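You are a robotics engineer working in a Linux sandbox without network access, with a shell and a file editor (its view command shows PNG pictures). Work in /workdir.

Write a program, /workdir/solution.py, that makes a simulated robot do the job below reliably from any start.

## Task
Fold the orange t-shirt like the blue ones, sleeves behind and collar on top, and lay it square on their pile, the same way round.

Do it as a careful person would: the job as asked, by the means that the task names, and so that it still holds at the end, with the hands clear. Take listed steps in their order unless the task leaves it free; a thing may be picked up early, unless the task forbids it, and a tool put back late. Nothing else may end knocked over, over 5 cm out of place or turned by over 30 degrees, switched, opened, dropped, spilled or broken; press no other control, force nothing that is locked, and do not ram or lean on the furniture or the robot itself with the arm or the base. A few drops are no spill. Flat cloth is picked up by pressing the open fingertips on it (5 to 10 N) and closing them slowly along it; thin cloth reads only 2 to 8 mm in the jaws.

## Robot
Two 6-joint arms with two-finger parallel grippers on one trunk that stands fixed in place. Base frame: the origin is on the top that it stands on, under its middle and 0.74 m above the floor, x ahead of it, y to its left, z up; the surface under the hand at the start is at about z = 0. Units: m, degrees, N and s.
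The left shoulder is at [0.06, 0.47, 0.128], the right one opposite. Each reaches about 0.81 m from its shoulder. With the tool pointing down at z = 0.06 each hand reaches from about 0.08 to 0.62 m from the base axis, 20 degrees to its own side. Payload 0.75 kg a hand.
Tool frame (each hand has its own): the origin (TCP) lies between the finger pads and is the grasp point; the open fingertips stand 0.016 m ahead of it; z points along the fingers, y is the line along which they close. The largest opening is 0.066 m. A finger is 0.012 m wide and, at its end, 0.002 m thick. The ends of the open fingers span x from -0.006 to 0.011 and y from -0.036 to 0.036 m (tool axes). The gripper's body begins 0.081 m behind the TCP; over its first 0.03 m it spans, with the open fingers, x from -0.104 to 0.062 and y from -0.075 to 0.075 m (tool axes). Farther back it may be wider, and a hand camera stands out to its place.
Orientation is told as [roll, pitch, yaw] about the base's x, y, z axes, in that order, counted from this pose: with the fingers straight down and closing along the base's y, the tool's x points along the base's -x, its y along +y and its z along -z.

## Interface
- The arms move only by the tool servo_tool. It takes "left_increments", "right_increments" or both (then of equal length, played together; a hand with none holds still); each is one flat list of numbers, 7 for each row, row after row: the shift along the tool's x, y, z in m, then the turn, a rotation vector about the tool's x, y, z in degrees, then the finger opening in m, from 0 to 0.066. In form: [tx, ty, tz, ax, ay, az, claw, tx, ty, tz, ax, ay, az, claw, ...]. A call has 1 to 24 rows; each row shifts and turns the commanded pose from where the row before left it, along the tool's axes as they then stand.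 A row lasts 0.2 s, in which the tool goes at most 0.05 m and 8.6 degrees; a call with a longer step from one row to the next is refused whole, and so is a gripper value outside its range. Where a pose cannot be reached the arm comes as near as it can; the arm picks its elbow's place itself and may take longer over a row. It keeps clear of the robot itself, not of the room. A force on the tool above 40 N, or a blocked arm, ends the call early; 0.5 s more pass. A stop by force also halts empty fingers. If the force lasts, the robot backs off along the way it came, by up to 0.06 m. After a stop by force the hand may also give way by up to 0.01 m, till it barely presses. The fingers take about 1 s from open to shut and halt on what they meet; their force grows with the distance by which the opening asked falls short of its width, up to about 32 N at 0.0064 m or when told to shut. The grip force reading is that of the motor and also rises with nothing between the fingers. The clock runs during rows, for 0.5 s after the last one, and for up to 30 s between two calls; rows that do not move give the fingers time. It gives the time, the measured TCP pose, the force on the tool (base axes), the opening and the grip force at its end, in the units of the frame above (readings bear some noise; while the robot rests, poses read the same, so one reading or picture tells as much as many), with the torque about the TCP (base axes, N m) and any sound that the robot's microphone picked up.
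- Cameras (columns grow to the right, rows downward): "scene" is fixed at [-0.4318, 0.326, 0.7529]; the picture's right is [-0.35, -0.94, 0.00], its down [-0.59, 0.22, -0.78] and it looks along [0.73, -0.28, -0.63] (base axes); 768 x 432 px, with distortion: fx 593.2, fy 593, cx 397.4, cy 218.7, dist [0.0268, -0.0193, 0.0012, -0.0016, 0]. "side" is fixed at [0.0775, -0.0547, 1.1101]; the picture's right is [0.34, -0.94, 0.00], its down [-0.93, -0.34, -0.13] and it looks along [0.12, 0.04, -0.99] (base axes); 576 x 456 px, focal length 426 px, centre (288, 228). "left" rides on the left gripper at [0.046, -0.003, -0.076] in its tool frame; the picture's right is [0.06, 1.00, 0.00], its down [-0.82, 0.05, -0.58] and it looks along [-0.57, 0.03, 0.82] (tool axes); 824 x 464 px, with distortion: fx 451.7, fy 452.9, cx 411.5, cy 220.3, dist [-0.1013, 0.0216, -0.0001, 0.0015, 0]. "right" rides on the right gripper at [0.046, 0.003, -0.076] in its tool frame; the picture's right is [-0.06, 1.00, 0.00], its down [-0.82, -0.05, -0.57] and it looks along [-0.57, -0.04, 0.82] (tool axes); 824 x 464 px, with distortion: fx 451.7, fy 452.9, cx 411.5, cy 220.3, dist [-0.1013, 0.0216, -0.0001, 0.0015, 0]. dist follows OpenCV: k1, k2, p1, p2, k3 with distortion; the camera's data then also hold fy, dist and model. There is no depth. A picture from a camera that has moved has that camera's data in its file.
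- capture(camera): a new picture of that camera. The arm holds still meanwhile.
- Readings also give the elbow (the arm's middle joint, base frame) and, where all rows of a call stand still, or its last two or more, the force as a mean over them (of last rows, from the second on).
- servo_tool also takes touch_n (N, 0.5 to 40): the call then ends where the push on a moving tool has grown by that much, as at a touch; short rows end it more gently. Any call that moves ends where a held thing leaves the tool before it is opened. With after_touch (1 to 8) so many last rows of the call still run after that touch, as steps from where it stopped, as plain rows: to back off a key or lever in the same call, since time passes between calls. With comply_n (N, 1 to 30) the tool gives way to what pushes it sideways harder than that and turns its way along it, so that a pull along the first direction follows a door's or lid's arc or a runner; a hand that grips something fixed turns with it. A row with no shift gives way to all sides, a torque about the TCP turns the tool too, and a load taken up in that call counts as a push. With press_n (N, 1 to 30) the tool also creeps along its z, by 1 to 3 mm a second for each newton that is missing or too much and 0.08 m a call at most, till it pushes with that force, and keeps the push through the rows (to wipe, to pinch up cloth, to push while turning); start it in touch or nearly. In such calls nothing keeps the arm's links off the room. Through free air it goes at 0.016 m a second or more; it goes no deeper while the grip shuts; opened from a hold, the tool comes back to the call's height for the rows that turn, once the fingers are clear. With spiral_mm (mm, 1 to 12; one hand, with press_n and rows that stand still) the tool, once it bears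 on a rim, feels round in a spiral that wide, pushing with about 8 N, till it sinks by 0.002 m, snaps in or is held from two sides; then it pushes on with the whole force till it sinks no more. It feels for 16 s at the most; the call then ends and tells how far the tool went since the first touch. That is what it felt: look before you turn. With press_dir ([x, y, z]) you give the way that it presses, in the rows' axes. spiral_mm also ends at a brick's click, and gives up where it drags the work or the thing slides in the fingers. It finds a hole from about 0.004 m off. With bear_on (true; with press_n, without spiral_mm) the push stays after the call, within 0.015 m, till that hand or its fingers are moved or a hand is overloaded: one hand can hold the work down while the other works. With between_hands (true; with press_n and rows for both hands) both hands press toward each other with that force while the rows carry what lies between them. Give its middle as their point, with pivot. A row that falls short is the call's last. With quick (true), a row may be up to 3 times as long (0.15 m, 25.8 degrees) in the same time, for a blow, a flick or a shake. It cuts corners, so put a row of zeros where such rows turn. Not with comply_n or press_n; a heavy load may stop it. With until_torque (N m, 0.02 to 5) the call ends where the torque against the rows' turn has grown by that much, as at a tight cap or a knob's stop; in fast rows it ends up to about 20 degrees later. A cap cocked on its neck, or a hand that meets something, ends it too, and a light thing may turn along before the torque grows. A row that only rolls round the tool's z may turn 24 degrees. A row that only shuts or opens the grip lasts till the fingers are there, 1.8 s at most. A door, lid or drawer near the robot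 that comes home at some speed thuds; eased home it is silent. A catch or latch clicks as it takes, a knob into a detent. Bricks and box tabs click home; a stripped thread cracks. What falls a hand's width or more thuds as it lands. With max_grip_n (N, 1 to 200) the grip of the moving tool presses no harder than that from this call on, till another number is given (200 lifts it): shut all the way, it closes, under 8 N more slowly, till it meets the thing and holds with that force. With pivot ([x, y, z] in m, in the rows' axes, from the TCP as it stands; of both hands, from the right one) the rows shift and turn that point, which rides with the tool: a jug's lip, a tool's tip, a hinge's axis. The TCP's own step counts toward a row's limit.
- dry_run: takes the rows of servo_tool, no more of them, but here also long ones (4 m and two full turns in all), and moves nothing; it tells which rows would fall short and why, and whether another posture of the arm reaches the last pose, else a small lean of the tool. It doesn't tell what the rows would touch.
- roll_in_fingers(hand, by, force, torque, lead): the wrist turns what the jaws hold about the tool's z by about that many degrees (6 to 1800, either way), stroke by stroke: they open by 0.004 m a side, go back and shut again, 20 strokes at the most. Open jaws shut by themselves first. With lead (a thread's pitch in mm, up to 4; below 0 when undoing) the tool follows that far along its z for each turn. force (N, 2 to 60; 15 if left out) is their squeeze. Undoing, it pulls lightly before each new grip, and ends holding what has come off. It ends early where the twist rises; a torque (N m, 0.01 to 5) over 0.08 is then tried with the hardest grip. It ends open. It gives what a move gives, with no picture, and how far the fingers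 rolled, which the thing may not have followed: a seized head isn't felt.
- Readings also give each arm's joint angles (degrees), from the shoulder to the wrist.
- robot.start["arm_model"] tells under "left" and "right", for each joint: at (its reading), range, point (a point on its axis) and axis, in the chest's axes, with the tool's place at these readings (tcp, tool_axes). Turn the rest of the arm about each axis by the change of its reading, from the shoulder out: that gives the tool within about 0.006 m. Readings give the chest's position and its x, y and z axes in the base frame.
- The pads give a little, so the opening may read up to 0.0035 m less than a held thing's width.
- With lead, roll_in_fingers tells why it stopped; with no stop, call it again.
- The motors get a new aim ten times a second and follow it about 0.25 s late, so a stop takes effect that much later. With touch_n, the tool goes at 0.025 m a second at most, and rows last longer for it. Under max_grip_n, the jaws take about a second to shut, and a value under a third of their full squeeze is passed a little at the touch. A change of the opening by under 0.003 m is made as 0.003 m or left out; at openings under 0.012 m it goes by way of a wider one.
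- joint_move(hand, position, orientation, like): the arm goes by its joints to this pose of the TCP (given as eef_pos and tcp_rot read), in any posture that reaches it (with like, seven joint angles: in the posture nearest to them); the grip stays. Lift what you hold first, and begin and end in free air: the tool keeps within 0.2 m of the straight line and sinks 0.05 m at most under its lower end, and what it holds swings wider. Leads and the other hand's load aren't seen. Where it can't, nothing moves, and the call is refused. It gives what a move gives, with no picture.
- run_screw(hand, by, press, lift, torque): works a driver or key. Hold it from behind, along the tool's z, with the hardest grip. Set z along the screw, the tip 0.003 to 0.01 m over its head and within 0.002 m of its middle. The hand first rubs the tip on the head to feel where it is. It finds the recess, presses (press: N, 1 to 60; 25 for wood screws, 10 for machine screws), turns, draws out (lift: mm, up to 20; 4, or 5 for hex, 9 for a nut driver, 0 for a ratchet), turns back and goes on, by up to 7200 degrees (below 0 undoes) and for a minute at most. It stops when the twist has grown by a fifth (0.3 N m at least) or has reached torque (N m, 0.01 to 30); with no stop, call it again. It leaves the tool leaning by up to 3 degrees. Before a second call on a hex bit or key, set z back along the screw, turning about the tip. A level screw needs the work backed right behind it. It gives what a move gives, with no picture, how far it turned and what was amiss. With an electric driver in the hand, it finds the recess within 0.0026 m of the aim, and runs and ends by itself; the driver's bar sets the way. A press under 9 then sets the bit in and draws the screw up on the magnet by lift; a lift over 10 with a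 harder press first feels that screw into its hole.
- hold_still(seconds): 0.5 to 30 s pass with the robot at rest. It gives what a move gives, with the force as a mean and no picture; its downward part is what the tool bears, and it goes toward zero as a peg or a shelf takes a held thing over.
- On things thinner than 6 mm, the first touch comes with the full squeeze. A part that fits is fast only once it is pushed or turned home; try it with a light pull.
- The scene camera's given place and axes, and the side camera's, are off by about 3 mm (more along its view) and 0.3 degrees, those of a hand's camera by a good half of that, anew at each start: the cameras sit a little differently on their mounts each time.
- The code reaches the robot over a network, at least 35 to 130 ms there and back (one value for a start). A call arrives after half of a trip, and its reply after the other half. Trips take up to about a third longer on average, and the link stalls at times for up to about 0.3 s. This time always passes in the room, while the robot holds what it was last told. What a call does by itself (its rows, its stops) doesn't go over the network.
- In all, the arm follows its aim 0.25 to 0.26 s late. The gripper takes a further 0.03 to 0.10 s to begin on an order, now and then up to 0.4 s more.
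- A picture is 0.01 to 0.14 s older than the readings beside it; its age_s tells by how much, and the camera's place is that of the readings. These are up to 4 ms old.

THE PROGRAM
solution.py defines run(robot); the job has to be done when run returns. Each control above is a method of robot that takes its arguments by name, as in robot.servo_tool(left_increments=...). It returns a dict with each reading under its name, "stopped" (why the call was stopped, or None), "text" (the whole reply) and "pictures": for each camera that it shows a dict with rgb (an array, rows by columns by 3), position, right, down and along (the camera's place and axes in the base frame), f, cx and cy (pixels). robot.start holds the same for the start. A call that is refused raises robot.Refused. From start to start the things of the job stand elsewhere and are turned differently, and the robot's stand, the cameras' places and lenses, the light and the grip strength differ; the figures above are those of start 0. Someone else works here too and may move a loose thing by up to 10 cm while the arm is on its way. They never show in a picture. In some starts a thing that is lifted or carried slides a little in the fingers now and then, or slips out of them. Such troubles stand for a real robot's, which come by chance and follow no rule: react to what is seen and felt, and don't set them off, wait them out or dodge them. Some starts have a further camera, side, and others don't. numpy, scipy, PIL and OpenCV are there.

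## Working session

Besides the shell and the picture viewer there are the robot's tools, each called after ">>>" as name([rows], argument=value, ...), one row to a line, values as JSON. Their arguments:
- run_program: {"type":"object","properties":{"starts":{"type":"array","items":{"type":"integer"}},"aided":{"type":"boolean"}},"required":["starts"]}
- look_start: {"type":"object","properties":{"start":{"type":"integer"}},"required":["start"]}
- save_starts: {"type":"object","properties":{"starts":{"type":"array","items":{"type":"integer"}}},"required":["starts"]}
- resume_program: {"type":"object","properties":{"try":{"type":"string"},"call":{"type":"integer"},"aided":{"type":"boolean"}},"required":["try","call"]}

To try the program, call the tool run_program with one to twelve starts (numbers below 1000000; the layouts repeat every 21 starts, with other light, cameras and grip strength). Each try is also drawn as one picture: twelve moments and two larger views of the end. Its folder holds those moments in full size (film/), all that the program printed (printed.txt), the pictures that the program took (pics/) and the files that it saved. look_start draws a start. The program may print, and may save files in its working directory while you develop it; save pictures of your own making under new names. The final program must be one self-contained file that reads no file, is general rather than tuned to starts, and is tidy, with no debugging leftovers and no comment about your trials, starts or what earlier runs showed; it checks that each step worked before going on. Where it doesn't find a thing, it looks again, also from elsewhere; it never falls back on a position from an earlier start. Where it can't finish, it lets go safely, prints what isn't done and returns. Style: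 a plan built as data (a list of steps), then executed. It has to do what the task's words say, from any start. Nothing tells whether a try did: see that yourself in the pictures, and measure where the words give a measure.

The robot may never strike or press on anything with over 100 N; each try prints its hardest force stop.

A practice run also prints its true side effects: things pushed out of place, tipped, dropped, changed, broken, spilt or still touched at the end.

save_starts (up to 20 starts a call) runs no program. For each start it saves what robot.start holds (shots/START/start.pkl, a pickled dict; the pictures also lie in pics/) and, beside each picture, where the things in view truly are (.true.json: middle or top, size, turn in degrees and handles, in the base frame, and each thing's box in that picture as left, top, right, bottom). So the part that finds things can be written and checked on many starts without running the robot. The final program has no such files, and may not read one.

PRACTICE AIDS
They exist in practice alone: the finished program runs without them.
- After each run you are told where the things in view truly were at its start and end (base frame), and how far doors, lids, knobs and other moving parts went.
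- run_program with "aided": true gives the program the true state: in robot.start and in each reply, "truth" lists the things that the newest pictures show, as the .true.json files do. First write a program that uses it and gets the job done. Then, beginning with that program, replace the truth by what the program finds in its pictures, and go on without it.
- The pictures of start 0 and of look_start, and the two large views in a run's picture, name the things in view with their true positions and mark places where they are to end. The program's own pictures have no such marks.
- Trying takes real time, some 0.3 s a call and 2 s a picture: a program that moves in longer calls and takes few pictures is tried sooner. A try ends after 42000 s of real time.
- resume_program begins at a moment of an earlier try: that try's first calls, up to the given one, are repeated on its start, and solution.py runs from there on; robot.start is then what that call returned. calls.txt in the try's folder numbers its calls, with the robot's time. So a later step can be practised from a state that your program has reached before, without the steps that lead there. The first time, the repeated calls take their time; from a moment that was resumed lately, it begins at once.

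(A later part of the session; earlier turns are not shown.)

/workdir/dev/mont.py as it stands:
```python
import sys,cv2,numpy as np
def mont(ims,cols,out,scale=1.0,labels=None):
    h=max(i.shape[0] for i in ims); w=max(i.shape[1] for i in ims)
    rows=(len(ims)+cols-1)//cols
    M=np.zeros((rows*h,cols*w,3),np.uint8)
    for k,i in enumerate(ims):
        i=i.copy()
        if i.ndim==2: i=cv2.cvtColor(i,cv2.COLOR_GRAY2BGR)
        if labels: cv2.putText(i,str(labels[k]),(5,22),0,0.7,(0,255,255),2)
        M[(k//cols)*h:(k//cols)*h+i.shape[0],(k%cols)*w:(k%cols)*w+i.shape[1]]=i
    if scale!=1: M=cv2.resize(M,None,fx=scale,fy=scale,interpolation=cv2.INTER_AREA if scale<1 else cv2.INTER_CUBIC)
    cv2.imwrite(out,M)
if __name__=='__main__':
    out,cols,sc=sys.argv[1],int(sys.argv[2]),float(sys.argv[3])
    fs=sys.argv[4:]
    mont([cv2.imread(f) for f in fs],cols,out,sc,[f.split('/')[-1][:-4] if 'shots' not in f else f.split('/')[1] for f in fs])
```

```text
    right [0.457 0.049 0.019] err mm [ 7.3 -1.3 18.6] [ 0.8 -0.5  0.7] F [-1.6, -6.2, 18.7] op 0.0451 0.0
  #53 servo_tool: stops so far: 2, the hardest at 47 N
z-0.005 t=73.5 real=65 
    right [0.458 0.049 0.018] err mm [ 8.  -0.8 23.4] [ 1.2 -0.4  0.7] F [-6.3, -10.7, 20.5] op 0.0451 0.2
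  #54 servo_tool: stops so far: 2, the hardest at 47 N
z-0.010 t=74.3 real=66 
    right [0.459 0.051 0.018] err mm [ 8.8  0.7 28.4] [ 1.6 -0.5  0.7] F [-8.6, -13.2, 23.3] op 0.0451 0.0
  #58 servo_tool: stops so far: 2, the hardest at 47 N
closed t=76.1 real=69 
    right [0.448 0.062 0.018] err mm [-1.9 12.2 28.3] [ 2.8 -0.5  0.5] F [-12.1, -13.6, 19.5] op 0.0 23.0
  #59 servo_tool: stops so far: 2, the hardest at 47 N
far t=77.5 real=70 
    right [0.451 0.042 0.072] err mm [  0.9  -7.8 -27.7] [-2.8 -0.6  0.8] F [0.1, 1.6, -6.4] op 0.0454 0.1

start 18: the program ran to its end; ended at 76 s after 59 calls; force stops 4, the hardest at 68 N; side effects: none; picture: runs/005_start18/film.png
truly, at the start (base frame, m): orange t-shirt middle [0.245, 0.071, 0.028], its own corners (two of the hem, then the upper outer ends) [[0.212, 0.032, 0.002], [0.218, 0.093, 0.002], [0.176, 0.104, 0.01], [0.276, 0.01, 0.001]], the middle of its top edge [0.298, 0.105, 0.016], 20% lying open; folded blue t-shirt middle [0.22, -0.255, 0.031], turned -105.0 degrees; folded blue t-shirt middle [0.219, -0.252, 0.01], turned -108.0 degrees; shallow washing basket middle [0.48, 0.55, 0.03], turned -90.0 degrees
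truly, at the end (base frame, m): orange t-shirt middle [0.245, 0.071, 0.028], its own corners (two of the hem, then the upper outer ends) [[0.212, 0.032, 0.002], [0.218, 0.093, 0.002], [0.176, 0.104, 0.01], [0.276, 0.01, 0.001]], the middle of its top edge [0.298, 0.105, 0.016], 20% lying open; folded blue t-shirt middle [0.22, -0.255, 0.031], turned -105.0 degrees; folded blue t-shirt middle [0.219, -0.252, 0.01], turned -108.0 degrees; shallow washing basket middle [0.48, 0.55, 0.03], turned -90.0 degrees
5 servo_tool: stops so far: 3, the hardest at 61 N
view t=63.3 real=57 
    right [ 0.346 -0.223  0.312] err mm [ 46.2 -22.9 -38.3] [ -5.   -3.  -12.2] F [9.2, 9.1, 7.4] op 0.0 18.0
  #47 servo_tool: stops so far: 4, the hardest at 68 N | stopped in row 10 (right hand): the force on the tool passed its limit at 68 N (the readings are from after the stop); the commanded pose is now the measured one
STOPPED stopped in row 10 (right hand): the force on the tool passed its limit at 68 N (the readings are from after the stop); the commanded pose is now the measured one
far t=66.2 real=60 stopped in row 10 (right hand): the force on the tool passed its limit at 68 N (the readings are from after the stop); the commanded pose is now the measured one
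    right [ 0.542 -0.082  0.021] err mm [0. 0. 0.] [0. 0. 0.] F [13.5, 10.9, -0.5] op 0.0452 0.2
  #48 servo_tool: stops so far: 4, the hardest at 68 N
z0.020 t=67.8 real=62 
    right [0.447 0.044 0.023] err mm [-3.2 -5.5  3.1] [-1.  -0.1 -0.3] F [-10.3, -12.6, 2.1] op 0.0452 0.1
  #49 servo_tool: stops so far: 4, the hardest at 68 N
z0.015 t=68.6 real=63 
    right [0.448 0.046 0.021] err mm [-2.2 -3.8  5.6] [-0.6 -0.1 -0.3] F [-4.8, -5.8, 2.4] op 0.0452 0.2
  #50 servo_tool: stops so far: 4, the hardest at 68 N
z0.010 t=69.3 real=63 
    right [0.448 0.047 0.02 ] err mm [-1.7 -3.  10.1] [-0.3 -0.1 -0.3] F [-3.0, -3.3, 6.4] op 0.0452 0.0
  #51 servo_tool: stops so far: 4, the hardest at 68 N
z0.005 t=70.1 real=64 
    right [0.449 0.048 0.02 ] err mm [-0.9 -1.9 15.2] [ 0.1 -0.1 -0.3] F [-5.0, -6.0, 9.3] op 0.0452 0.2
  #52 servo_tool: stops so far: 4, the hardest at 68 N
z0.000 t=70.9 real=64 
    right [0.45  0.049 0.02 ] err mm [-0.3 -0.9 20.2] [ 0.5 -0.  -0.3] F [-3.9, -5.7, 11.9] op 0.0452 0.0
  #53 servo_tool: stops so far: 4, the hardest at 68 N
z-0.005 t=71.7 real=65 
    right [0.45 0.05 0.02] err mm [ 0.2  0.  24.9] [ 0.9 -0.  -0.4] F [-2.0, -2.7, 17.0] op 0.045 0.0
  #54 servo_tool: stops so far: 4, the hardest at 68 N
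z-0.010 t=72.5 real=66 
    right [0.451 0.051 0.02 ] err mm [ 0.7  0.6 30. ] [ 1.2 -0.  -0.4] F [-7.9, -10.2, 19.9] op 0.045 0.1
  #58 servo_tool: stops so far: 4, the hardest at 68 N
closed t=74.3 real=69 
    right [0.432 0.065 0.019] err mm [-17.7  14.5  29.2] [ 1.6  0.3 -0.8] F [-6.1, -2.1, 18.7] op 0.0 13.9
  #59 servo_tool: stops so far: 4, the hardest at 68 N
far t=75.7 real=70 
    right [0.445 0.045 0.083] err mm [ -5.   -4.5 -16.9] [-2.4 -0.1 -0.2] F [1.2, 0.6, -5.6] op 0.0454 0.1

start 19: the program ran to its end; ended at 75 s after 59 calls; force stops 4, the hardest at 45 N; side effects: none; picture: runs/005_start19/film.png
truly, at the start (base frame, m): orange t-shirt middle [0.213, 0.08, 0.028], its own corners (two of the hem, then the upper outer ends) [[0.17, 0.053, 0.002], [0.194, 0.11, 0.002], [0.157, 0.133, 0.01], [0.224, 0.012, 0.001]], the middle of its top edge [0.274, 0.096, 0.016], 20% lying open; folded blue t-shirt middle [0.266, -0.271, 0.031], turned -73.0 degrees; folded blue t-shirt middle [0.264, -0.264, 0.01], turned -76.0 degrees
truly, at the end (base frame, m): orange t-shirt middle [0.213, 0.08, 0.028], its own corners (two of the hem, then the upper outer ends) [[0.17, 0.053, 0.002], [0.194, 0.11, 0.002], [0.157, 0.133, 0.01], [0.224, 0.012, 0.001]], the middle of its top edge [0.274, 0.096, 0.016], 20% lying open; folded blue t-shirt middle [0.266, -0.271, 0.031], turned -73.0 degrees; folded blue t-shirt middle [0.264, -0.264, 0.01], turned -76.0 degrees; shallow washing basket middle [0.48, 0.55, 0.03], turned -90.0 degrees
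rdest at 45 N
view t=62.5 real=58 
    right [ 0.346 -0.231  0.327] err mm [ 46.  -31.1 -23. ] [-2.9 -3.2 -5.1] F [8.7, 9.1, 8.1] op 0.0 22.7
  #47 servo_tool: stops so far: 3, the hardest at 45 N
far t=65.2 real=60 
    right [ 0.552 -0.053  0.021] err mm [ 101.7 -102.8  -29.3] [-3.2 -3.3  0.3] F [-13.3, -11.4, 3.8] op 0.0454 0.1
  #48 servo_tool: stops so far: 3, the hardest at 45 N
z0.020 t=65.9 real=61 
    right [ 0.557 -0.047  0.021] err mm [107.3 -97.1   0.5] [-0.4 -3.2  0.4] F [-1.5, -1.7, 19.9] op 0.045 0.0
  #49 servo_tool: stops so far: 3, the hardest at 45 N
z0.015 t=66.7 real=62 
    right [ 0.559 -0.045  0.02 ] err mm [108.9 -95.3   5.3] [ 0.3 -3.3  0.4] F [-5.7, -4.3, 24.2] op 0.045 0.1
  #50 servo_tool: stops so far: 3, the hardest at 45 N
z0.010 t=67.5 real=62 
    right [ 0.56  -0.045  0.02 ] err mm [110.1 -94.7  10.4] [ 0.7 -3.2  0.4] F [-9.6, -9.3, 27.8] op 0.045 0.0
  #51 servo_tool: stops so far: 3, the hardest at 45 N
z0.005 t=68.2 real=63 
    right [ 0.561 -0.044  0.02 ] err mm [110.8 -93.9  15.4] [ 1.2 -3.2  0.5] F [-6.6, -5.5, 31.9] op 0.045 0.1
  #52 servo_tool: stops so far: 3, the hardest at 45 N
z0.000 t=69.0 real=64 
    right [ 0.562 -0.043  0.02 ] err mm [111.7 -92.8  20.3] [ 1.7 -3.2  0.5] F [-8.3, -8.6, 35.2] op 0.045 0.0
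  #53 servo_tool: stops so far: 4, the hardest at 45 N | stopped in row 1 (right hand): the force on the tool passed its limit at 42 N (the readings are from after the stop); the commanded pose is now the measured one
STOPPED stopped in row 1 (right hand): the force on the tool passed its limit at 42 N (the readings are from after the stop); the commanded pose is now the measured one
z-0.005 t=70.1 real=65 stopped in row 1 (right hand): the force on the tool passed its limit at 42 N (the readings are from after the stop); the commanded pose is now the measured one
    right [ 0.563 -0.042  0.021] err mm [0. 0. 0.] [0. 0. 0.] F [-4.3, -4.6, 0.0] op 0.0454 0.5
  #54 servo_tool: stops so far: 4, the hardest at 45 N
z-0.010 t=71.7 real=66 
    right [0.515 0.004 0.021] err mm [ 65.1 -45.9  31.1] [ 3.1 -1.2  2. ] F [2.6, -16.3, 13.3] op 0.0471 5.2
  #58 servo_tool: stops so far: 4, the hardest at 45 N
closed t=73.2 real=69 
    right [0.51  0.011 0.021] err mm [ 59.9 -38.6  30.7] [ 3.6 -0.8  1.7] F [8.4, -9.1, 12.9] op 0.0 26.4
  #59 servo_tool: stops so far: 4, the hardest at 45 N
far t=74.6 real=70 
    right [0.445 0.048 0.084] err mm [ -5.   -2.4 -16. ] [-1.6 -0.2  0.2] F [-0.5, 0.4, -6.0] op 0.0448 0.1
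```

```bash
cd /workdir; grep -v "^    left" runs/005_start2/printed.txt | head -8 | cut -c1-900; echo ......; sed -n 8,75p runs/005_start2/printed.txt | grep -v "stops so far: ., the hardest at .. N$" | cut -c1-260; grep -h "stopped in" runs/005_start{0,4,8,11,12,18}/printed.txt | grep "#" | cut -c1-160
```

```text
above t=2.6 real=2 
  #2 dry_run: every row is in reach
{'stopped': None, 'text': 'every row is in reach', 'every row is in reach': '', 'truth': [{'name': 'orange t-shirt', 'centre': [0.147, 0.06, 0.028], 'corners': [[0.184, -0.045, 0.012], [0.256, 0.036, 0.001], [0.104, 0.169, 0.023], [0.048, 0.064, 0.007]], 'top_z': 0.071, 'own_corners': [[0.117, 0.018, 0.002], [0.117, 0.08, 0.002], [0.075, 0.087, 0.01], [0.182, 0.001, 0.001]], 'lies_open': 0.2, 'neck': [0.196, 0.098, 0.015]}, {'name': 'shallow washing basket', 'centre': [0.43, 0.6, 0.03], 'size': [0.27, 0.22, 0.06], 'yaw': -90.0, 'tilt': 0, 'foot_top_z': [0.0, 0.06]}, {'name': 'folded blue t-shirt', 'centre': [0.207, -0.188, 0.031], 'size': [0.189, 0.229, 0.021], 'yaw': -96.0, 'tilt': 0, 'foot_top_z': [0.021, 0.042]}, {'name': 'folded blue t-shirt', 'centre': [0.206, -0.19, 0.01], 'size': [0.189, 0.229, 0.021], 'yaw': -99.0, 'tilt': 0, 'foot_top_z': [-0.002, 0.022]}], 'pictures': {}}
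  #3 dry_run: left hand would fall short: row 1 (row 1: the arm is stretched; short by 0.81 m and 0.0 degrees; no clear posture reaches the last pose from here)
{'stopped': None, 'text': 'left hand would fall short: row 1 (row 1: the arm is stretched; short by 0.81 m and 0.0 degrees; no clear posture reaches the last pose from here)', 'left hand would fall short': 'row 1 (row 1: the arm is stretched; short by 0.81 m and 0.0 degrees; no clear posture reaches the last pose from here)', 'truth': [{'name': 'orange t-shirt', 'centre': [0.147, 0.06, 0.028], 'corners': [[0.184, -0.045, 0.012], [0.256, 0.036, 0.001], [0.104, 0.169, 0.023], [0.048, 0.064, 0.007]], 'top_z': 0.071, 'own_corners': [[0.117, 0.018, 0.002], [0.117, 0.08, 0.002], [0.075, 0.087, 0.01], [0.182, 0.001, 0.001]], 'lies_open': 0.2, 'neck': [0.196, 0.098, 0.015]}, {'name': 'shallow washing basket', 'centre': [0.43, 0.6, 0.03], 'size': [0.27, 0.22, 0.06], 'yaw': -90.0, 'tilt': 0, 'foot_top_z': [0.0, 0.06]}, {'name': 'folded blue t-shirt', 'centre': [0.207, -0.188, 0.031], 'size': [0.18
near t=3.5 real=3 
pressed t=5.1 real=4 
{'stopped': None, 'time': 5.1, 'left_eef_pos': [0.4224, 0.2961, 0.0184], 'left_tcp_rot': [-0.2, -0.5, -25.4], 'left_wrist_force': [-0.4, -0.8, 15.0], 'left_mean force': [0.53, -1.42, 8.01], 'left_wrist_torque': [-0.08, 0.43, -0.07], 'left_opening': 0.044, 'left_gripper_force': 0.1, 'left_joint angles': [25.5, 19.3, 0.0, 106.0, 0.3, 54.2, -0.1], 'left_elbow': [0.1999, 0.4029, 0.391], 'right_eef_pos': [0.3948, -0.4703, 0.202], 'right_tcp_rot': [-0.1, 1.1, -0.1], 'right_wrist_force': [-2.2, 0.1, -1.0], 'right_mean force': [-2.53, -0.21, -1.09], 'right_wrist_torque': [0.04, -0.11, -0.01], 'right_opening': 0.066, 'right_gripper_force': 0.0, 'right_joint angles': [0.0, -3.7, 0.0, 99.3, -0.1, 85.6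, 0.0], 'right_elbow': [0.0999, -0.4699, 0.4312], "left joints allow a turn about the tool's z of": [170.0, -170.0], 'chest position': [-0.0001, 0.0001, 0.128], 'chest axes': [[1.0, 0.0, 0.0002], [0.0,
......
    left [0.422 0.296 0.029] err mm [ 2.1 -3.7  3.8] [ 0.4 -0.2  0.4] F [1.8, -1.3, 3.4] op 0.044 0.0
pressed t=5.1 real=4 
    left [0.422 0.296 0.018] err mm [ 2.4 -3.9 -6.6] [ 0.5 -0.2  0.2] F [-0.4, -0.8, 15.0] op 0.044 0.1
{'stopped': None, 'time': 5.1, 'left_eef_pos': [0.4224, 0.2961, 0.0184], 'left_tcp_rot': [-0.2, -0.5, -25.4], 'left_wrist_force': [-0.4, -0.8, 15.0], 'left_mean force': [0.53, -1.42, 8.01], 'left_wrist_torque': [-0.08, 0.43, -0.07], 'left_opening': 0.044, 'lef
closed t=6.5 real=5 
    left [0.417 0.286 0.017] err mm [ -2.5 -14.   -7.9] [ 0.6 -1.   0.9] F [-3.1, -4.9, 7.9] op 0.0 21.2
up t=7.9 real=6 
    left [0.417 0.301 0.076] err mm [ -3.    1.4 -24.4] [-1.4  0.  -0.2] F [-0.6, -0.1, -5.4] op 0.045 0.0
down t=8.9 real=7 
    left [0.423 0.298 0.031] err mm [ 3.2 -2.2 -8.9] [ 0.6 -0.  -0.1] F [1.5, -0.7, 3.4] op 0.045 0.1
  #9 servo_tool: stopped in row 5 (left hand): the force on the tool changed by as much as was asked; the commanded pose now lies on the row's line, as far along as the tool got
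STOPPED stopped in row 5 (left hand): the force on the tool changed by as much as was asked; the commanded pose now lies on the row's line, as far along as the tool got
touch t=10.5 real=8 stopped in row 5 (left hand): the force on the tool changed by as much as was asked; the commanded pose now lies on the row's line, as far along as the tool got
    left [0.421 0.298 0.019] err mm [0. 0. 0.] [0. 0. 0.] F [-3.7, 1.1, -1.1] op 0.045 0.0
closed t=11.9 real=9 
    left [0.421 0.298 0.019] err mm [-0.2 -0.3  0. ] [ 0.  -0.1  0.2] F [0.9, -1.8, 0.1] op 0.0 25.7
up t=13.3 real=10 
    left [0.416 0.302 0.09 ] err mm [-3.8  1.8 -9.5] [-1.4  0.  -0.1] F [-1.8, -0.3, -5.5] op 0.0445 0.0
jm t=14.1 real=11 
    left [0.416 0.302 0.091] err mm [-4.   1.8 -9.1] [-1.4  0.  -0.1] F [0.2, 0.3, -1.3] op 0.0445 0.1
down t=15.1 real=11 
    left [0.418 0.3   0.027] err mm [-2.2  0.4 -3. ] [-0.3  0.  -0.1] F [1.9, -0.6, 3.9] op 0.0445 0.0
z0.020 t=15.8 real=12 
    left [0.418 0.3   0.018] err mm [-1.6  0.2 -1.7] [-0.2  0.  -0.1] F [1.4, -0.8, 6.8] op 0.0445 0.0
z0.015 t=16.6 real=13 
    left [0.418 0.3   0.018] err mm [-1.7  0.2  3.1] [-0.2  0.  -0.1] F [-3.7, 1.0, 15.8] op 0.0445 0.0
z0.010 t=17.4 real=13 
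    left [0.418 0.3   0.018] err mm [-1.8  0.1  7.9] [-0.   0.  -0.1] F [-2.4, 1.2, 23.8] op 0.0445 0.1
z0.005 t=18.2 real=14 
    left [0.418 0.3   0.018] err mm [-1.8  0.2 12.7] [ 0.1 -0.  -0.1] F [-5.9, 2.7, 34.2] op 0.0442 0.1
  #18 servo_tool: stops so far: 1, the hardest at 48 N | stopped in row 1 (left hand): the force on the tool passed its limit at 48 N (the readings are from after the stop); the commanded pose is now the measured one
STOPPED stopped in row 1 (left hand): the force on the tool passed its limit at 48 N (the readings are from after the stop); the commanded pose is now the measured one
z0.000 t=19.2 real=15 stopped in row 1 (left hand): the force on the tool passed its limit at 48 N (the readings are from after the stop); the commanded pose is now the measured one
    left [0.418 0.3   0.019] err mm [0. 0. 0.] [0. 0. 0.] F [-1.2, -0.9, 3.3] op 0.0442 0.0
  #19 servo_tool: stops so far: 2, the hardest at 48 N | stopped in row 1 (left hand): the force on the tool passed its limit at 47 N (the readings are from after the stop); the commanded pose is now the measured one
STOPPED stopped in row 1 (left hand): the force on the tool passed its limit at 47 N (the readings are from after the stop); the commanded pose is now the measured one
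z-0.005 t=20.4 real=16 stopped in row 1 (left hand): the force on the tool passed its limit at 47 N (the readings are from after the stop); the commanded pose is now the measured one
    left [0.419 0.3   0.019] err mm [0. 0. 0.] [0. 0. 0.] F [-0.3, 0.1, 3.1] op 0.0442 0.0
closed t=21.9 real=17 
    left [0.418 0.3   0.018] err mm [-0.3 -0.6 -0.2] [-0.  -0.2  0.1] F [-0.9, -0.3, -0.5] op 0.0 20.4
up t=23.2 real=18 
    left [0.416 0.301 0.09 ] err mm [-3.6  1.5 -9.8] [-1.4 -0.1 -0.4] F [-1.4, 0.7, -5.7] op 0.0447 0.1
high t=26.5 real=21 
    left [0.236 0.222 0.595] err mm [-3.9  2.3 -4.7] [-0.4  0.7 -0.5] F [0.3, 5.1, -9.4] op 0.0 25.1
far t=30.1 real=23 
    left [ 0.514 -0.121  0.11 ] err mm [-5.8 -1.3 -9.7] [-1.2  0.1 -0.6] F [-15.5, 20.6, -1.2] op 0.0 25.7
far2 t=31.7 real=25 
    left [ 0.518 -0.124  0.178] err mm [ -1.8  -4.3 -22.4] [-2.   0.  -0.6] F [14.7, -18.6, -2.6] op 0.0 26.6
back t=35.1 real=27 
    left [0.299 0.418 0.343] err mm [-1.3 -1.5 -6.7] [-0.6 -0.3  0.2] F [-0.6, -1.3, -6.6] op 0.0643 0.0
[-54.866   5.853  47.362   0.    126.785   0.576]
view t=37.1 real=29 
    left [0.248 0.203 0.397] err mm [-1.5  3.2 -2.9] [0.1 0.4 0.6] F [-6.3, 9.8, -13.7] op 0.0643 0.1
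[-42.51    7.225  33.064  -0.    129.711   0.595]
view t=38.2 real=31 
    left [0.28  0.23  0.422] err mm [-20.1 -20.3 -27.8] [-4.2  0.4  0.1] F [-2.4, 1.3, -8.7] op 0.0643 0.0
[-42.51   13.874  36.333   0.    139.793   0.591]
view t=39.1 real=32 
    left [0.279 0.23  0.422] err mm [-20.7 -19.8  22.1] [15.5  0.4  0.1] F [-2.2, 0.4, -4.9] op 0.0643 0.2
  #9 servo_tool: stopped in row 5 (left hand): the force on the tool changed by as much as was asked; the commanded pose now lies on the row's line, as far alon
  #19 servo_tool: stops so far: 1, the hardest at 50 N | stopped in row 1 (left hand): the force on the tool passed its limit at 50 N (the readings are from aft
  #9 servo_tool: stopped in row 5 (left hand): the force on the tool changed by as much as was asked; the commanded pose now lies on the row's line, as far alon
  #19 servo_tool: stops so far: 1, the hardest at 47 N | stopped in row 1 (left hand): the force on the tool passed its limit at 47 N (the readings are from aft
  #9 servo_tool: stopped in row 5 (left hand): the force on the tool changed by as much as was asked; the commanded pose now lies on the row's line, as far alon
  #18 servo_tool: stops so far: 1, the hardest at 43 N | stopped in row 1 (left hand): the force on the tool passed its limit at 43 N (the readings are from aft
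  #19 servo_tool: stops so far: 2, the hardest at 43 N | stopped in row 1 (left hand): the force on the tool passed its limit at 42 N (the readings are from aft
  #9 servo_tool: stopped in row 5 (left hand): the force on the tool changed by as much as was asked; the commanded pose now lies on the row's line, as far alon
  #18 servo_tool: stops so far: 1, the hardest at 49 N | stopped in row 1 (left hand): the force on the tool passed its limit at 49 N (the readings are from aft
  #19 servo_tool: stops so far: 2, the hardest at 49 N | stopped in row 1 (left hand): the force on the tool passed its limit at 48 N (the readings are from aft
  #24 servo_tool: left hand out of reach, approached as far as the arm can: row 12 (row 12: the arm would meet the other arm; short by 0.043 m and 2.0 degrees) 
  #52 servo_tool: stops so far: 4, the hardest at 49 N | stopped in row 1 (right hand): the force on the tool passed its limit at 47 N (the readings are from af
  #9 servo_tool: stopped in row 5 (left hand): the force on the tool changed by as much as was asked; the commanded pose now lies on the row's line, as far alon
  #18 servo_tool: stops so far: 1, the hardest at 44 N | stopped in row 1 (left hand): the force on the tool passed its limit at 44 N (the readings are from aft
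  #19 servo_tool: stops so far: 2, the hardest at 44 N | stopped in row 1 (left hand): the force on the tool passed its limit at 43 N (the readings are from aft
  #9 servo_tool: stopped in row 5 (left hand): the force on the tool changed by as much as was asked; the commanded pose now lies on the row's line, as far alon
  #19 servo_tool: stops so far: 1, the hardest at 48 N | stopped in row 1 (left hand): the force on the tool passed its limit at 48 N (the readings are from aft
  #24 servo_tool: the right wrist leant on something, up to 11 N | stops so far: 2, the hardest at 48 N | stopped in row 13 (left hand): the force on the tool p
  #25 servo_tool: the right wrist leant on something, up to 9 N | stops so far: 3, the hardest at 61 N | stopped in row 4 (right hand): the force on the tool pa
  #47 servo_tool: stops so far: 4, the hardest at 68 N | stopped in row 10 (right hand): the force on the tool passed its limit at 68 N (the readings are from a
```

```bash
cd /workdir; ls runs/005_start2/pics/*.png | tr '\n' ' '; python3 dev/mont.py view/a.png 4 0.55 $(ls runs/005_start2/pics/*.png | grep -v /000); python3 - <<'E'
import pickle
for i in list(range(24))+[42]:
    d=pickle.load(open(f'shots/{i}/start.pkl','rb'))
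    print(i,d['left_eef_pos'],d['left_tcp_rot'],d['right_eef_pos'],d['right_tcp_rot'])
E
```

```text
runs/005_start2/pics/000_left.png runs/005_start2/pics/000_right.png runs/005_start2/pics/000_scene.png runs/005_start2/pics/000_side.png runs/005_start2/pics/023_left.png runs/005_start2/pics/034_left.png runs/005_start2/pics/036_left.png runs/005_start2/pics/038_left.png runs/005_start2/pics/041_left.png runs/005_start2/pics/044_left.png runs/005_start2/pics/048_left.png runs/005_start2/pics/052_right.png runs/005_start2/pics/054_right.png runs/005_start2/pics/057_right.png runs/005_start2/pics/067_right.png runs/005_start2/pics/068_side.png runs/005_start2/pics/069_scene.png 0 [0.2845, 0.3695, 0.304] [0.4, 1.0, -0.1] [0.3947, -0.4696, 0.2023] [-0.1, 1.1, 0.4]
1 [0.3583, 0.3957, 0.2886] [0.1, 1.1, 0.0] [0.3945, -0.4699, 0.2019] [-0.1, 1.2, -0.2]
2 [0.2848, 0.3076, 0.2895] [0.7, 0.9, -0.1] [0.3946, -0.4703, 0.2018] [0.0, 1.1, -0.1]
3 [0.3526, 0.224, 0.2303] [0.6, 0.8, -0.3] [0.3438, -0.0712, 0.2274] [-1.1, 0.8, 0.4]
4 [0.275, 0.3164, 0.3555] [0.6, 0.9, 0.0] [0.3951, -0.4696, 0.2022] [-0.1, 1.1, 0.3]
5 [0.3726, 0.3877, 0.2814] [0.3, 1.0, 0.0] [0.3948, -0.4694, 0.2021] [0.0, 1.1, -0.2]
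6 [0.3135, 0.443, 0.2855] [0.2, 1.0, 0.0] [0.3949, -0.4703, 0.2025] [0.0, 1.1, 0.1]
7 [0.3727, 0.4438, 0.2945] [0.1, 1.1, 0.0] [0.3948, -0.4687, 0.2021] [-0.1, 1.2, -0.1]
8 [0.2618, 0.3273, 0.3595] [0.6, 0.8, 0.0] [0.3947, -0.4697, 0.2025] [-0.1, 1.1, 0.4]
9 [0.3052, 0.474, 0.3234] [0.1, 1.0, 0.1] [0.395, -0.4701, 0.2025] [-0.2, 1.0, -0.1]
10 [0.336, 0.3603, 0.3049] [0.3, 1.0, -0.1] [0.3945, -0.4697, 0.202] [-0.2, 1.1, 0.2]
11 [0.2996, 0.1883, 0.3036] [0.9, 0.8, -0.3] [0.3497, -0.0418, 0.2277] [-1.1, 0.8, 0.4]
12 [0.3655, 0.4182, 0.3149] [0.0, 1.0, 0.1] [0.3948, -0.47, 0.2023] [-0.1, 1.1, 0.1]
13 [0.2522, 0.3778, 0.3058] [0.5, 0.8, 0.0] [0.3947, -0.4692, 0.202] [0.0, 1.1, 0.3]
14 [0.2846, 0.4395, 0.3424] [0.2, 0.9, 0.0] [0.3949, -0.4696, 0.2023] [-0.1, 1.1, 0.4]
15 [0.3325, 0.3802, 0.3157] [0.3, 1.0, 0.0] [0.3945, -0.4699, 0.2019] [-0.1, 1.2, 0.3]
16 [0.2728, 0.3821, 0.2989] [0.4, 0.8, -0.2] [0.3946, -0.4698, 0.202] [0.0, 1.1, 0.3]
17 [0.2894, 0.3029, 0.3111] [0.6, 0.9, 0.0] [0.3947, -0.4702, 0.2019] [0.0, 1.1, 0.2]
18 [0.3156, 0.2753, 0.3247] [0.7, 0.9, -0.2] [0.2874, -0.0148, 0.2274] [-1.2, 0.7, 0.4]
19 [0.2739, 0.2252, 0.3171] [0.9, 0.8, -0.2] [0.3444, -0.0701, 0.2278] [-1.0, 0.8, 0.5]
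20 [0.3523, 0.3292, 0.3021] [0.5, 1.0, -0.2] [0.346, -0.0587, 0.2275] [-1.1, 0.8, 0.5]
21 [0.3461, 0.4586, 0.2766] [0.0, 1.1, 0.0] [0.3947, -0.4695, 0.2022] [-0.1, 1.1, 0.4]
22 [0.2935, 0.4279, 0.331] [0.1, 1.0, -0.1] [0.3946, -0.4701, 0.202] [-0.1, 1.1, -0.2]
23 [0.3501, 0.4436, 0.2697] [0.2, 1.1, 0.0] [0.3945, -0.4703, 0.2018] [0.0, 1.2, -0.1]
42 [0.2769, 0.4083, 0.3369] [0.2, 0.9, 0.0] [0.3946, -0.4696, 0.2021] [-0.1, 1.1, 0.4]
```

View /workdir/view/a.png

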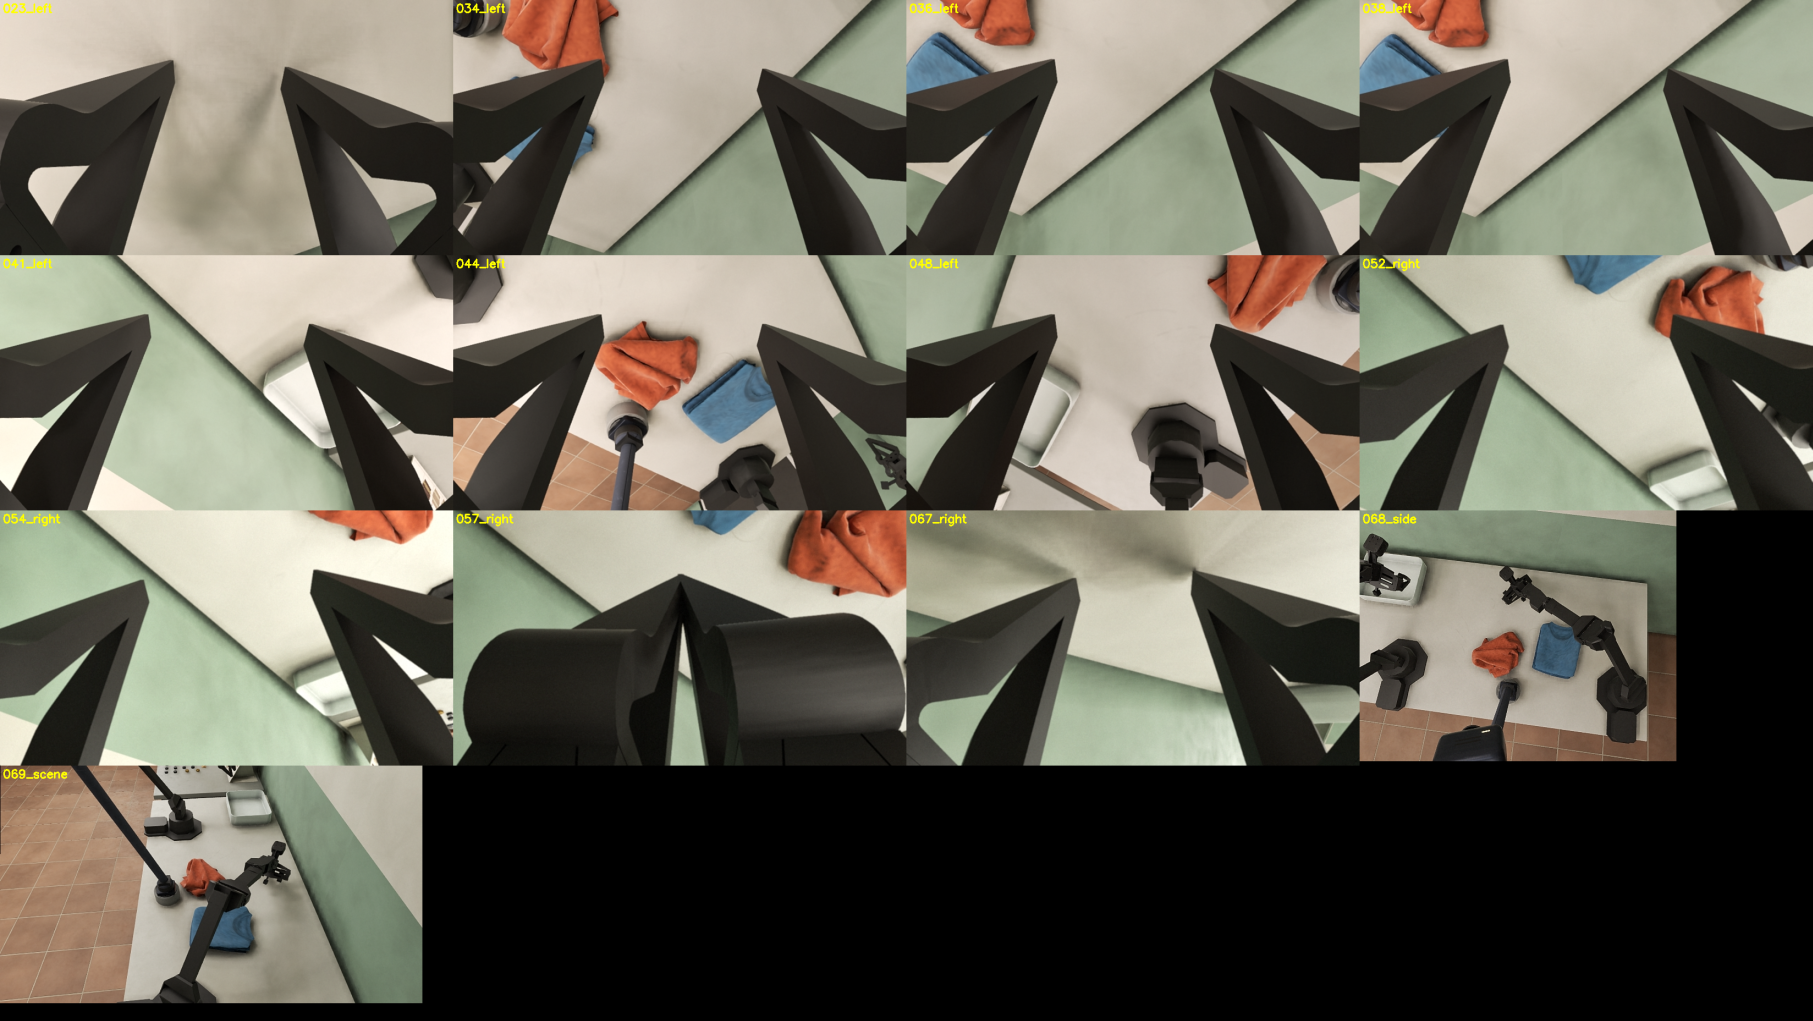

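```bash
cd /workdir; cat > dev/util.py <<'E'
import pickle,cv2,numpy as np,json,sys
sys.path.insert(0,'/workdir/dev')
from mont import mont
np.set_printoptions(precision=3,suppress=True,linewidth=200)
def load(run):
    out=[]
    with open(run+'/log.pkl','rb') as f:
        while True:
            try: n,name,kw,d=pickle.load(f)
            except EOFError: break
            if isinstance(d,dict):
                for c,p in (d.get('pictures') or {}).items():
                    p['rgb']=cv2.imdecode(p['rgb'],1)
            out.append((n,name,kw,d))
    return out
def project(pic,P):
    d=np.asarray(P,float)-pic['position']
    z=d@pic['along']; z=np.where(z>1e-3,z,np.nan); x=d@pic['right']/z; y=d@pic['down']/z
    if 'dist' in pic:
        k1,k2,p1,p2,k3=pic['dist']; r=x*x+y*y; g=1+k1*r+k2*r*r+k3*r**3
        g=np.where(r<2,g,np.nan)
        x,y=x*g+2*p1*x*y+p2*(r+2*x*x),y*g+p1*(r+2*y*y)+2*p2*x*y
    return np.stack([x*pic['f']+pic['cx'],y*pic.get('fy',pic['f'])+pic['cy']],-1)
def ortho(pic,z=0,res=.002,x=(-.2,.7),y=(-.65,.85)):
    X,Y=np.meshgrid(np.arange(x[1],x[0],-res),np.arange(y[1],y[0],-res),indexing='ij')
    uv=np.nan_to_num(project(pic,np.stack([X,Y,X*0+z],-1)),nan=-9).astype(np.float32)
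    im=cv2.remap(pic['rgb'],uv[...,0],uv[...,1],cv2.INTER_LINEAR)[...,::-1].copy()
    return im
def grid(im,res=.002,x=(-.2,.7),y=(-.65,.85)):
    for a in np.arange(-.2,.9,.1):
        for b in np.arange(-.7,.9,.1):
            cv2.drawMarker(im,(int(round((y[1]-b)/res)),int(round((x[1]-a)/res))),(0,255,255) if abs(a)>1e-6 or abs(b)>1e-6 else (0,0,255),0,5,1)
    return im
E
python3 - <<'E'
import sys; sys.path.insert(0,'dev')
from util import *
ims=[];lab=[]
for i in (0,2,4,7,11,18):
    d=pickle.load(open(f'shots/{i}/start.pkl','rb'))
    for c in ('side','scene'):
        ims.append(grid(ortho(d['pictures'][c]))); lab.append(f'{i}{c}')
mont(ims,4,'view/a.png',0.62,lab)
E
```

```text
(no output)
```

View /workdir/view/a.png

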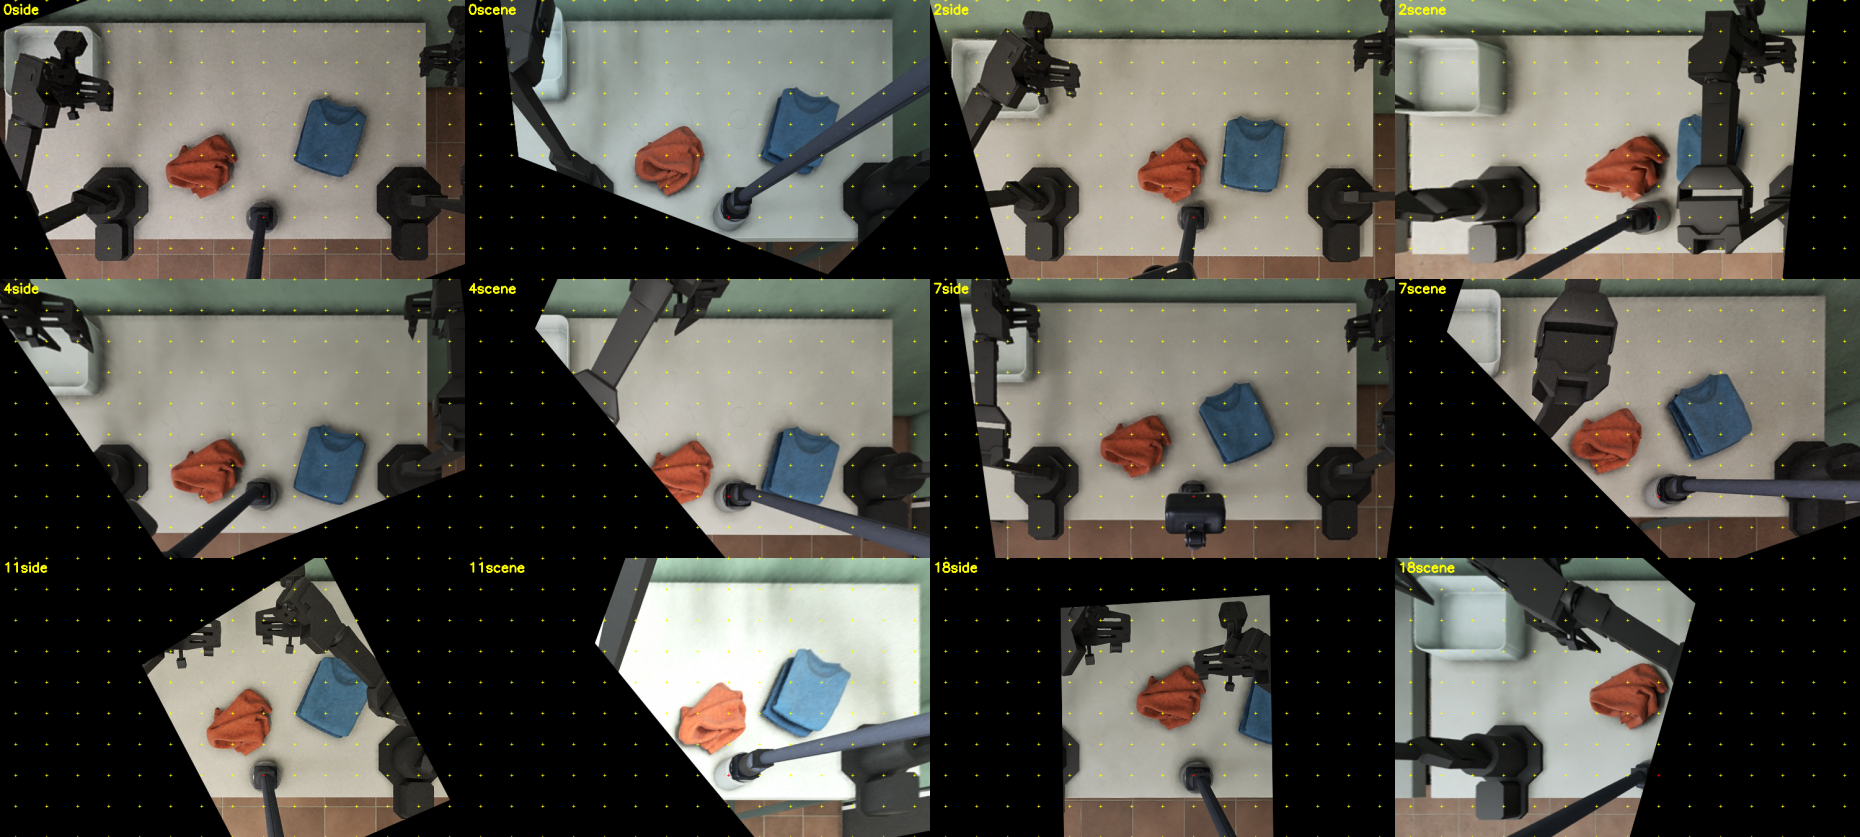

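>>> save_starts(starts=[101,257,388,1003,2504,7777,12345,50001,99990,123456,250007,333333,480011,500500,654321,700019,812345,900001,950950,999999])

```text
shots/101: start.pkl, pics/000_scene.true.json, pics/000_right.true.json, pics/000_left.true.json, pics/000_side.true.json
shots/257: start.pkl, pics/000_scene.true.json, pics/000_right.true.json, pics/000_left.true.json, pics/000_side.true.json
shots/388: start.pkl, pics/000_scene.true.json, pics/000_right.true.json, pics/000_left.true.json, pics/000_side.true.json
shots/1003: start.pkl, pics/000_scene.true.json, pics/000_right.true.json, pics/000_left.true.json, pics/000_side.true.json
shots/2504: start.pkl, pics/000_scene.true.json, pics/000_right.true.json, pics/000_left.true.json, pics/000_side.true.json
shots/7777: start.pkl, pics/000_scene.true.json, pics/000_right.true.json, pics/000_left.true.json, pics/000_side.true.json
shots/12345: start.pkl, pics/000_scene.true.json, pics/000_right.true.json, pics/000_left.true.json, pics/000_side.true.json
shots/50001: start.pkl, pics/000_scene.true.json, pics/000_right.true.json, pics/000_left.true.json, pics/000_side.true.json
shots/99990: start.pkl, pics/000_scene.true.json, pics/000_right.true.json, pics/000_left.true.json, pics/000_side.true.json
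shots/123456: start.pkl, pics/000_scene.true.json, pics/000_right.true.json, pics/000_left.true.json, pics/000_side.true.json
shots/250007: start.pkl, pics/000_scene.true.json, pics/000_right.true.json, pics/000_left.true.json, pics/000_side.true.json
shots/333333: start.pkl, pics/000_scene.true.json, pics/000_right.true.json, pics/000_left.true.json, pics/000_side.true.json
shots/480011: start.pkl, pics/000_scene.true.json, pics/000_right.true.json, pics/000_left.true.json, pics/000_side.true.json
shots/500500: start.pkl, pics/000_scene.true.json, pics/000_right.true.json, pics/000_left.true.json, pics/000_side.true.json
shots/654321: start.pkl, pics/000_scene.true.json, pics/000_right.true.json, pics/000_left.true.json, pics/000_side.true.json
shots/700019: start.pkl, pics/000_scene.true.json, pics/000_right.true.json, pics/000_left.true.json, pics/000_side.true.json
shots/812345: start.pkl, pics/000_scene.true.json, pics/000_right.true.json, pics/000_left.true.json, pics/000_side.true.json
shots/900001: start.pkl, pics/000_scene.true.json, pics/000_right.true.json, pics/000_left.true.json, pics/000_side.true.json
shots/950950: start.pkl, pics/000_scene.true.json, pics/000_right.true.json, pics/000_left.true.json, pics/000_side.true.json
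shots/999999: start.pkl, pics/000_scene.true.json, pics/000_right.true.json, pics/000_left.true.json, pics/000_side.true.json
```

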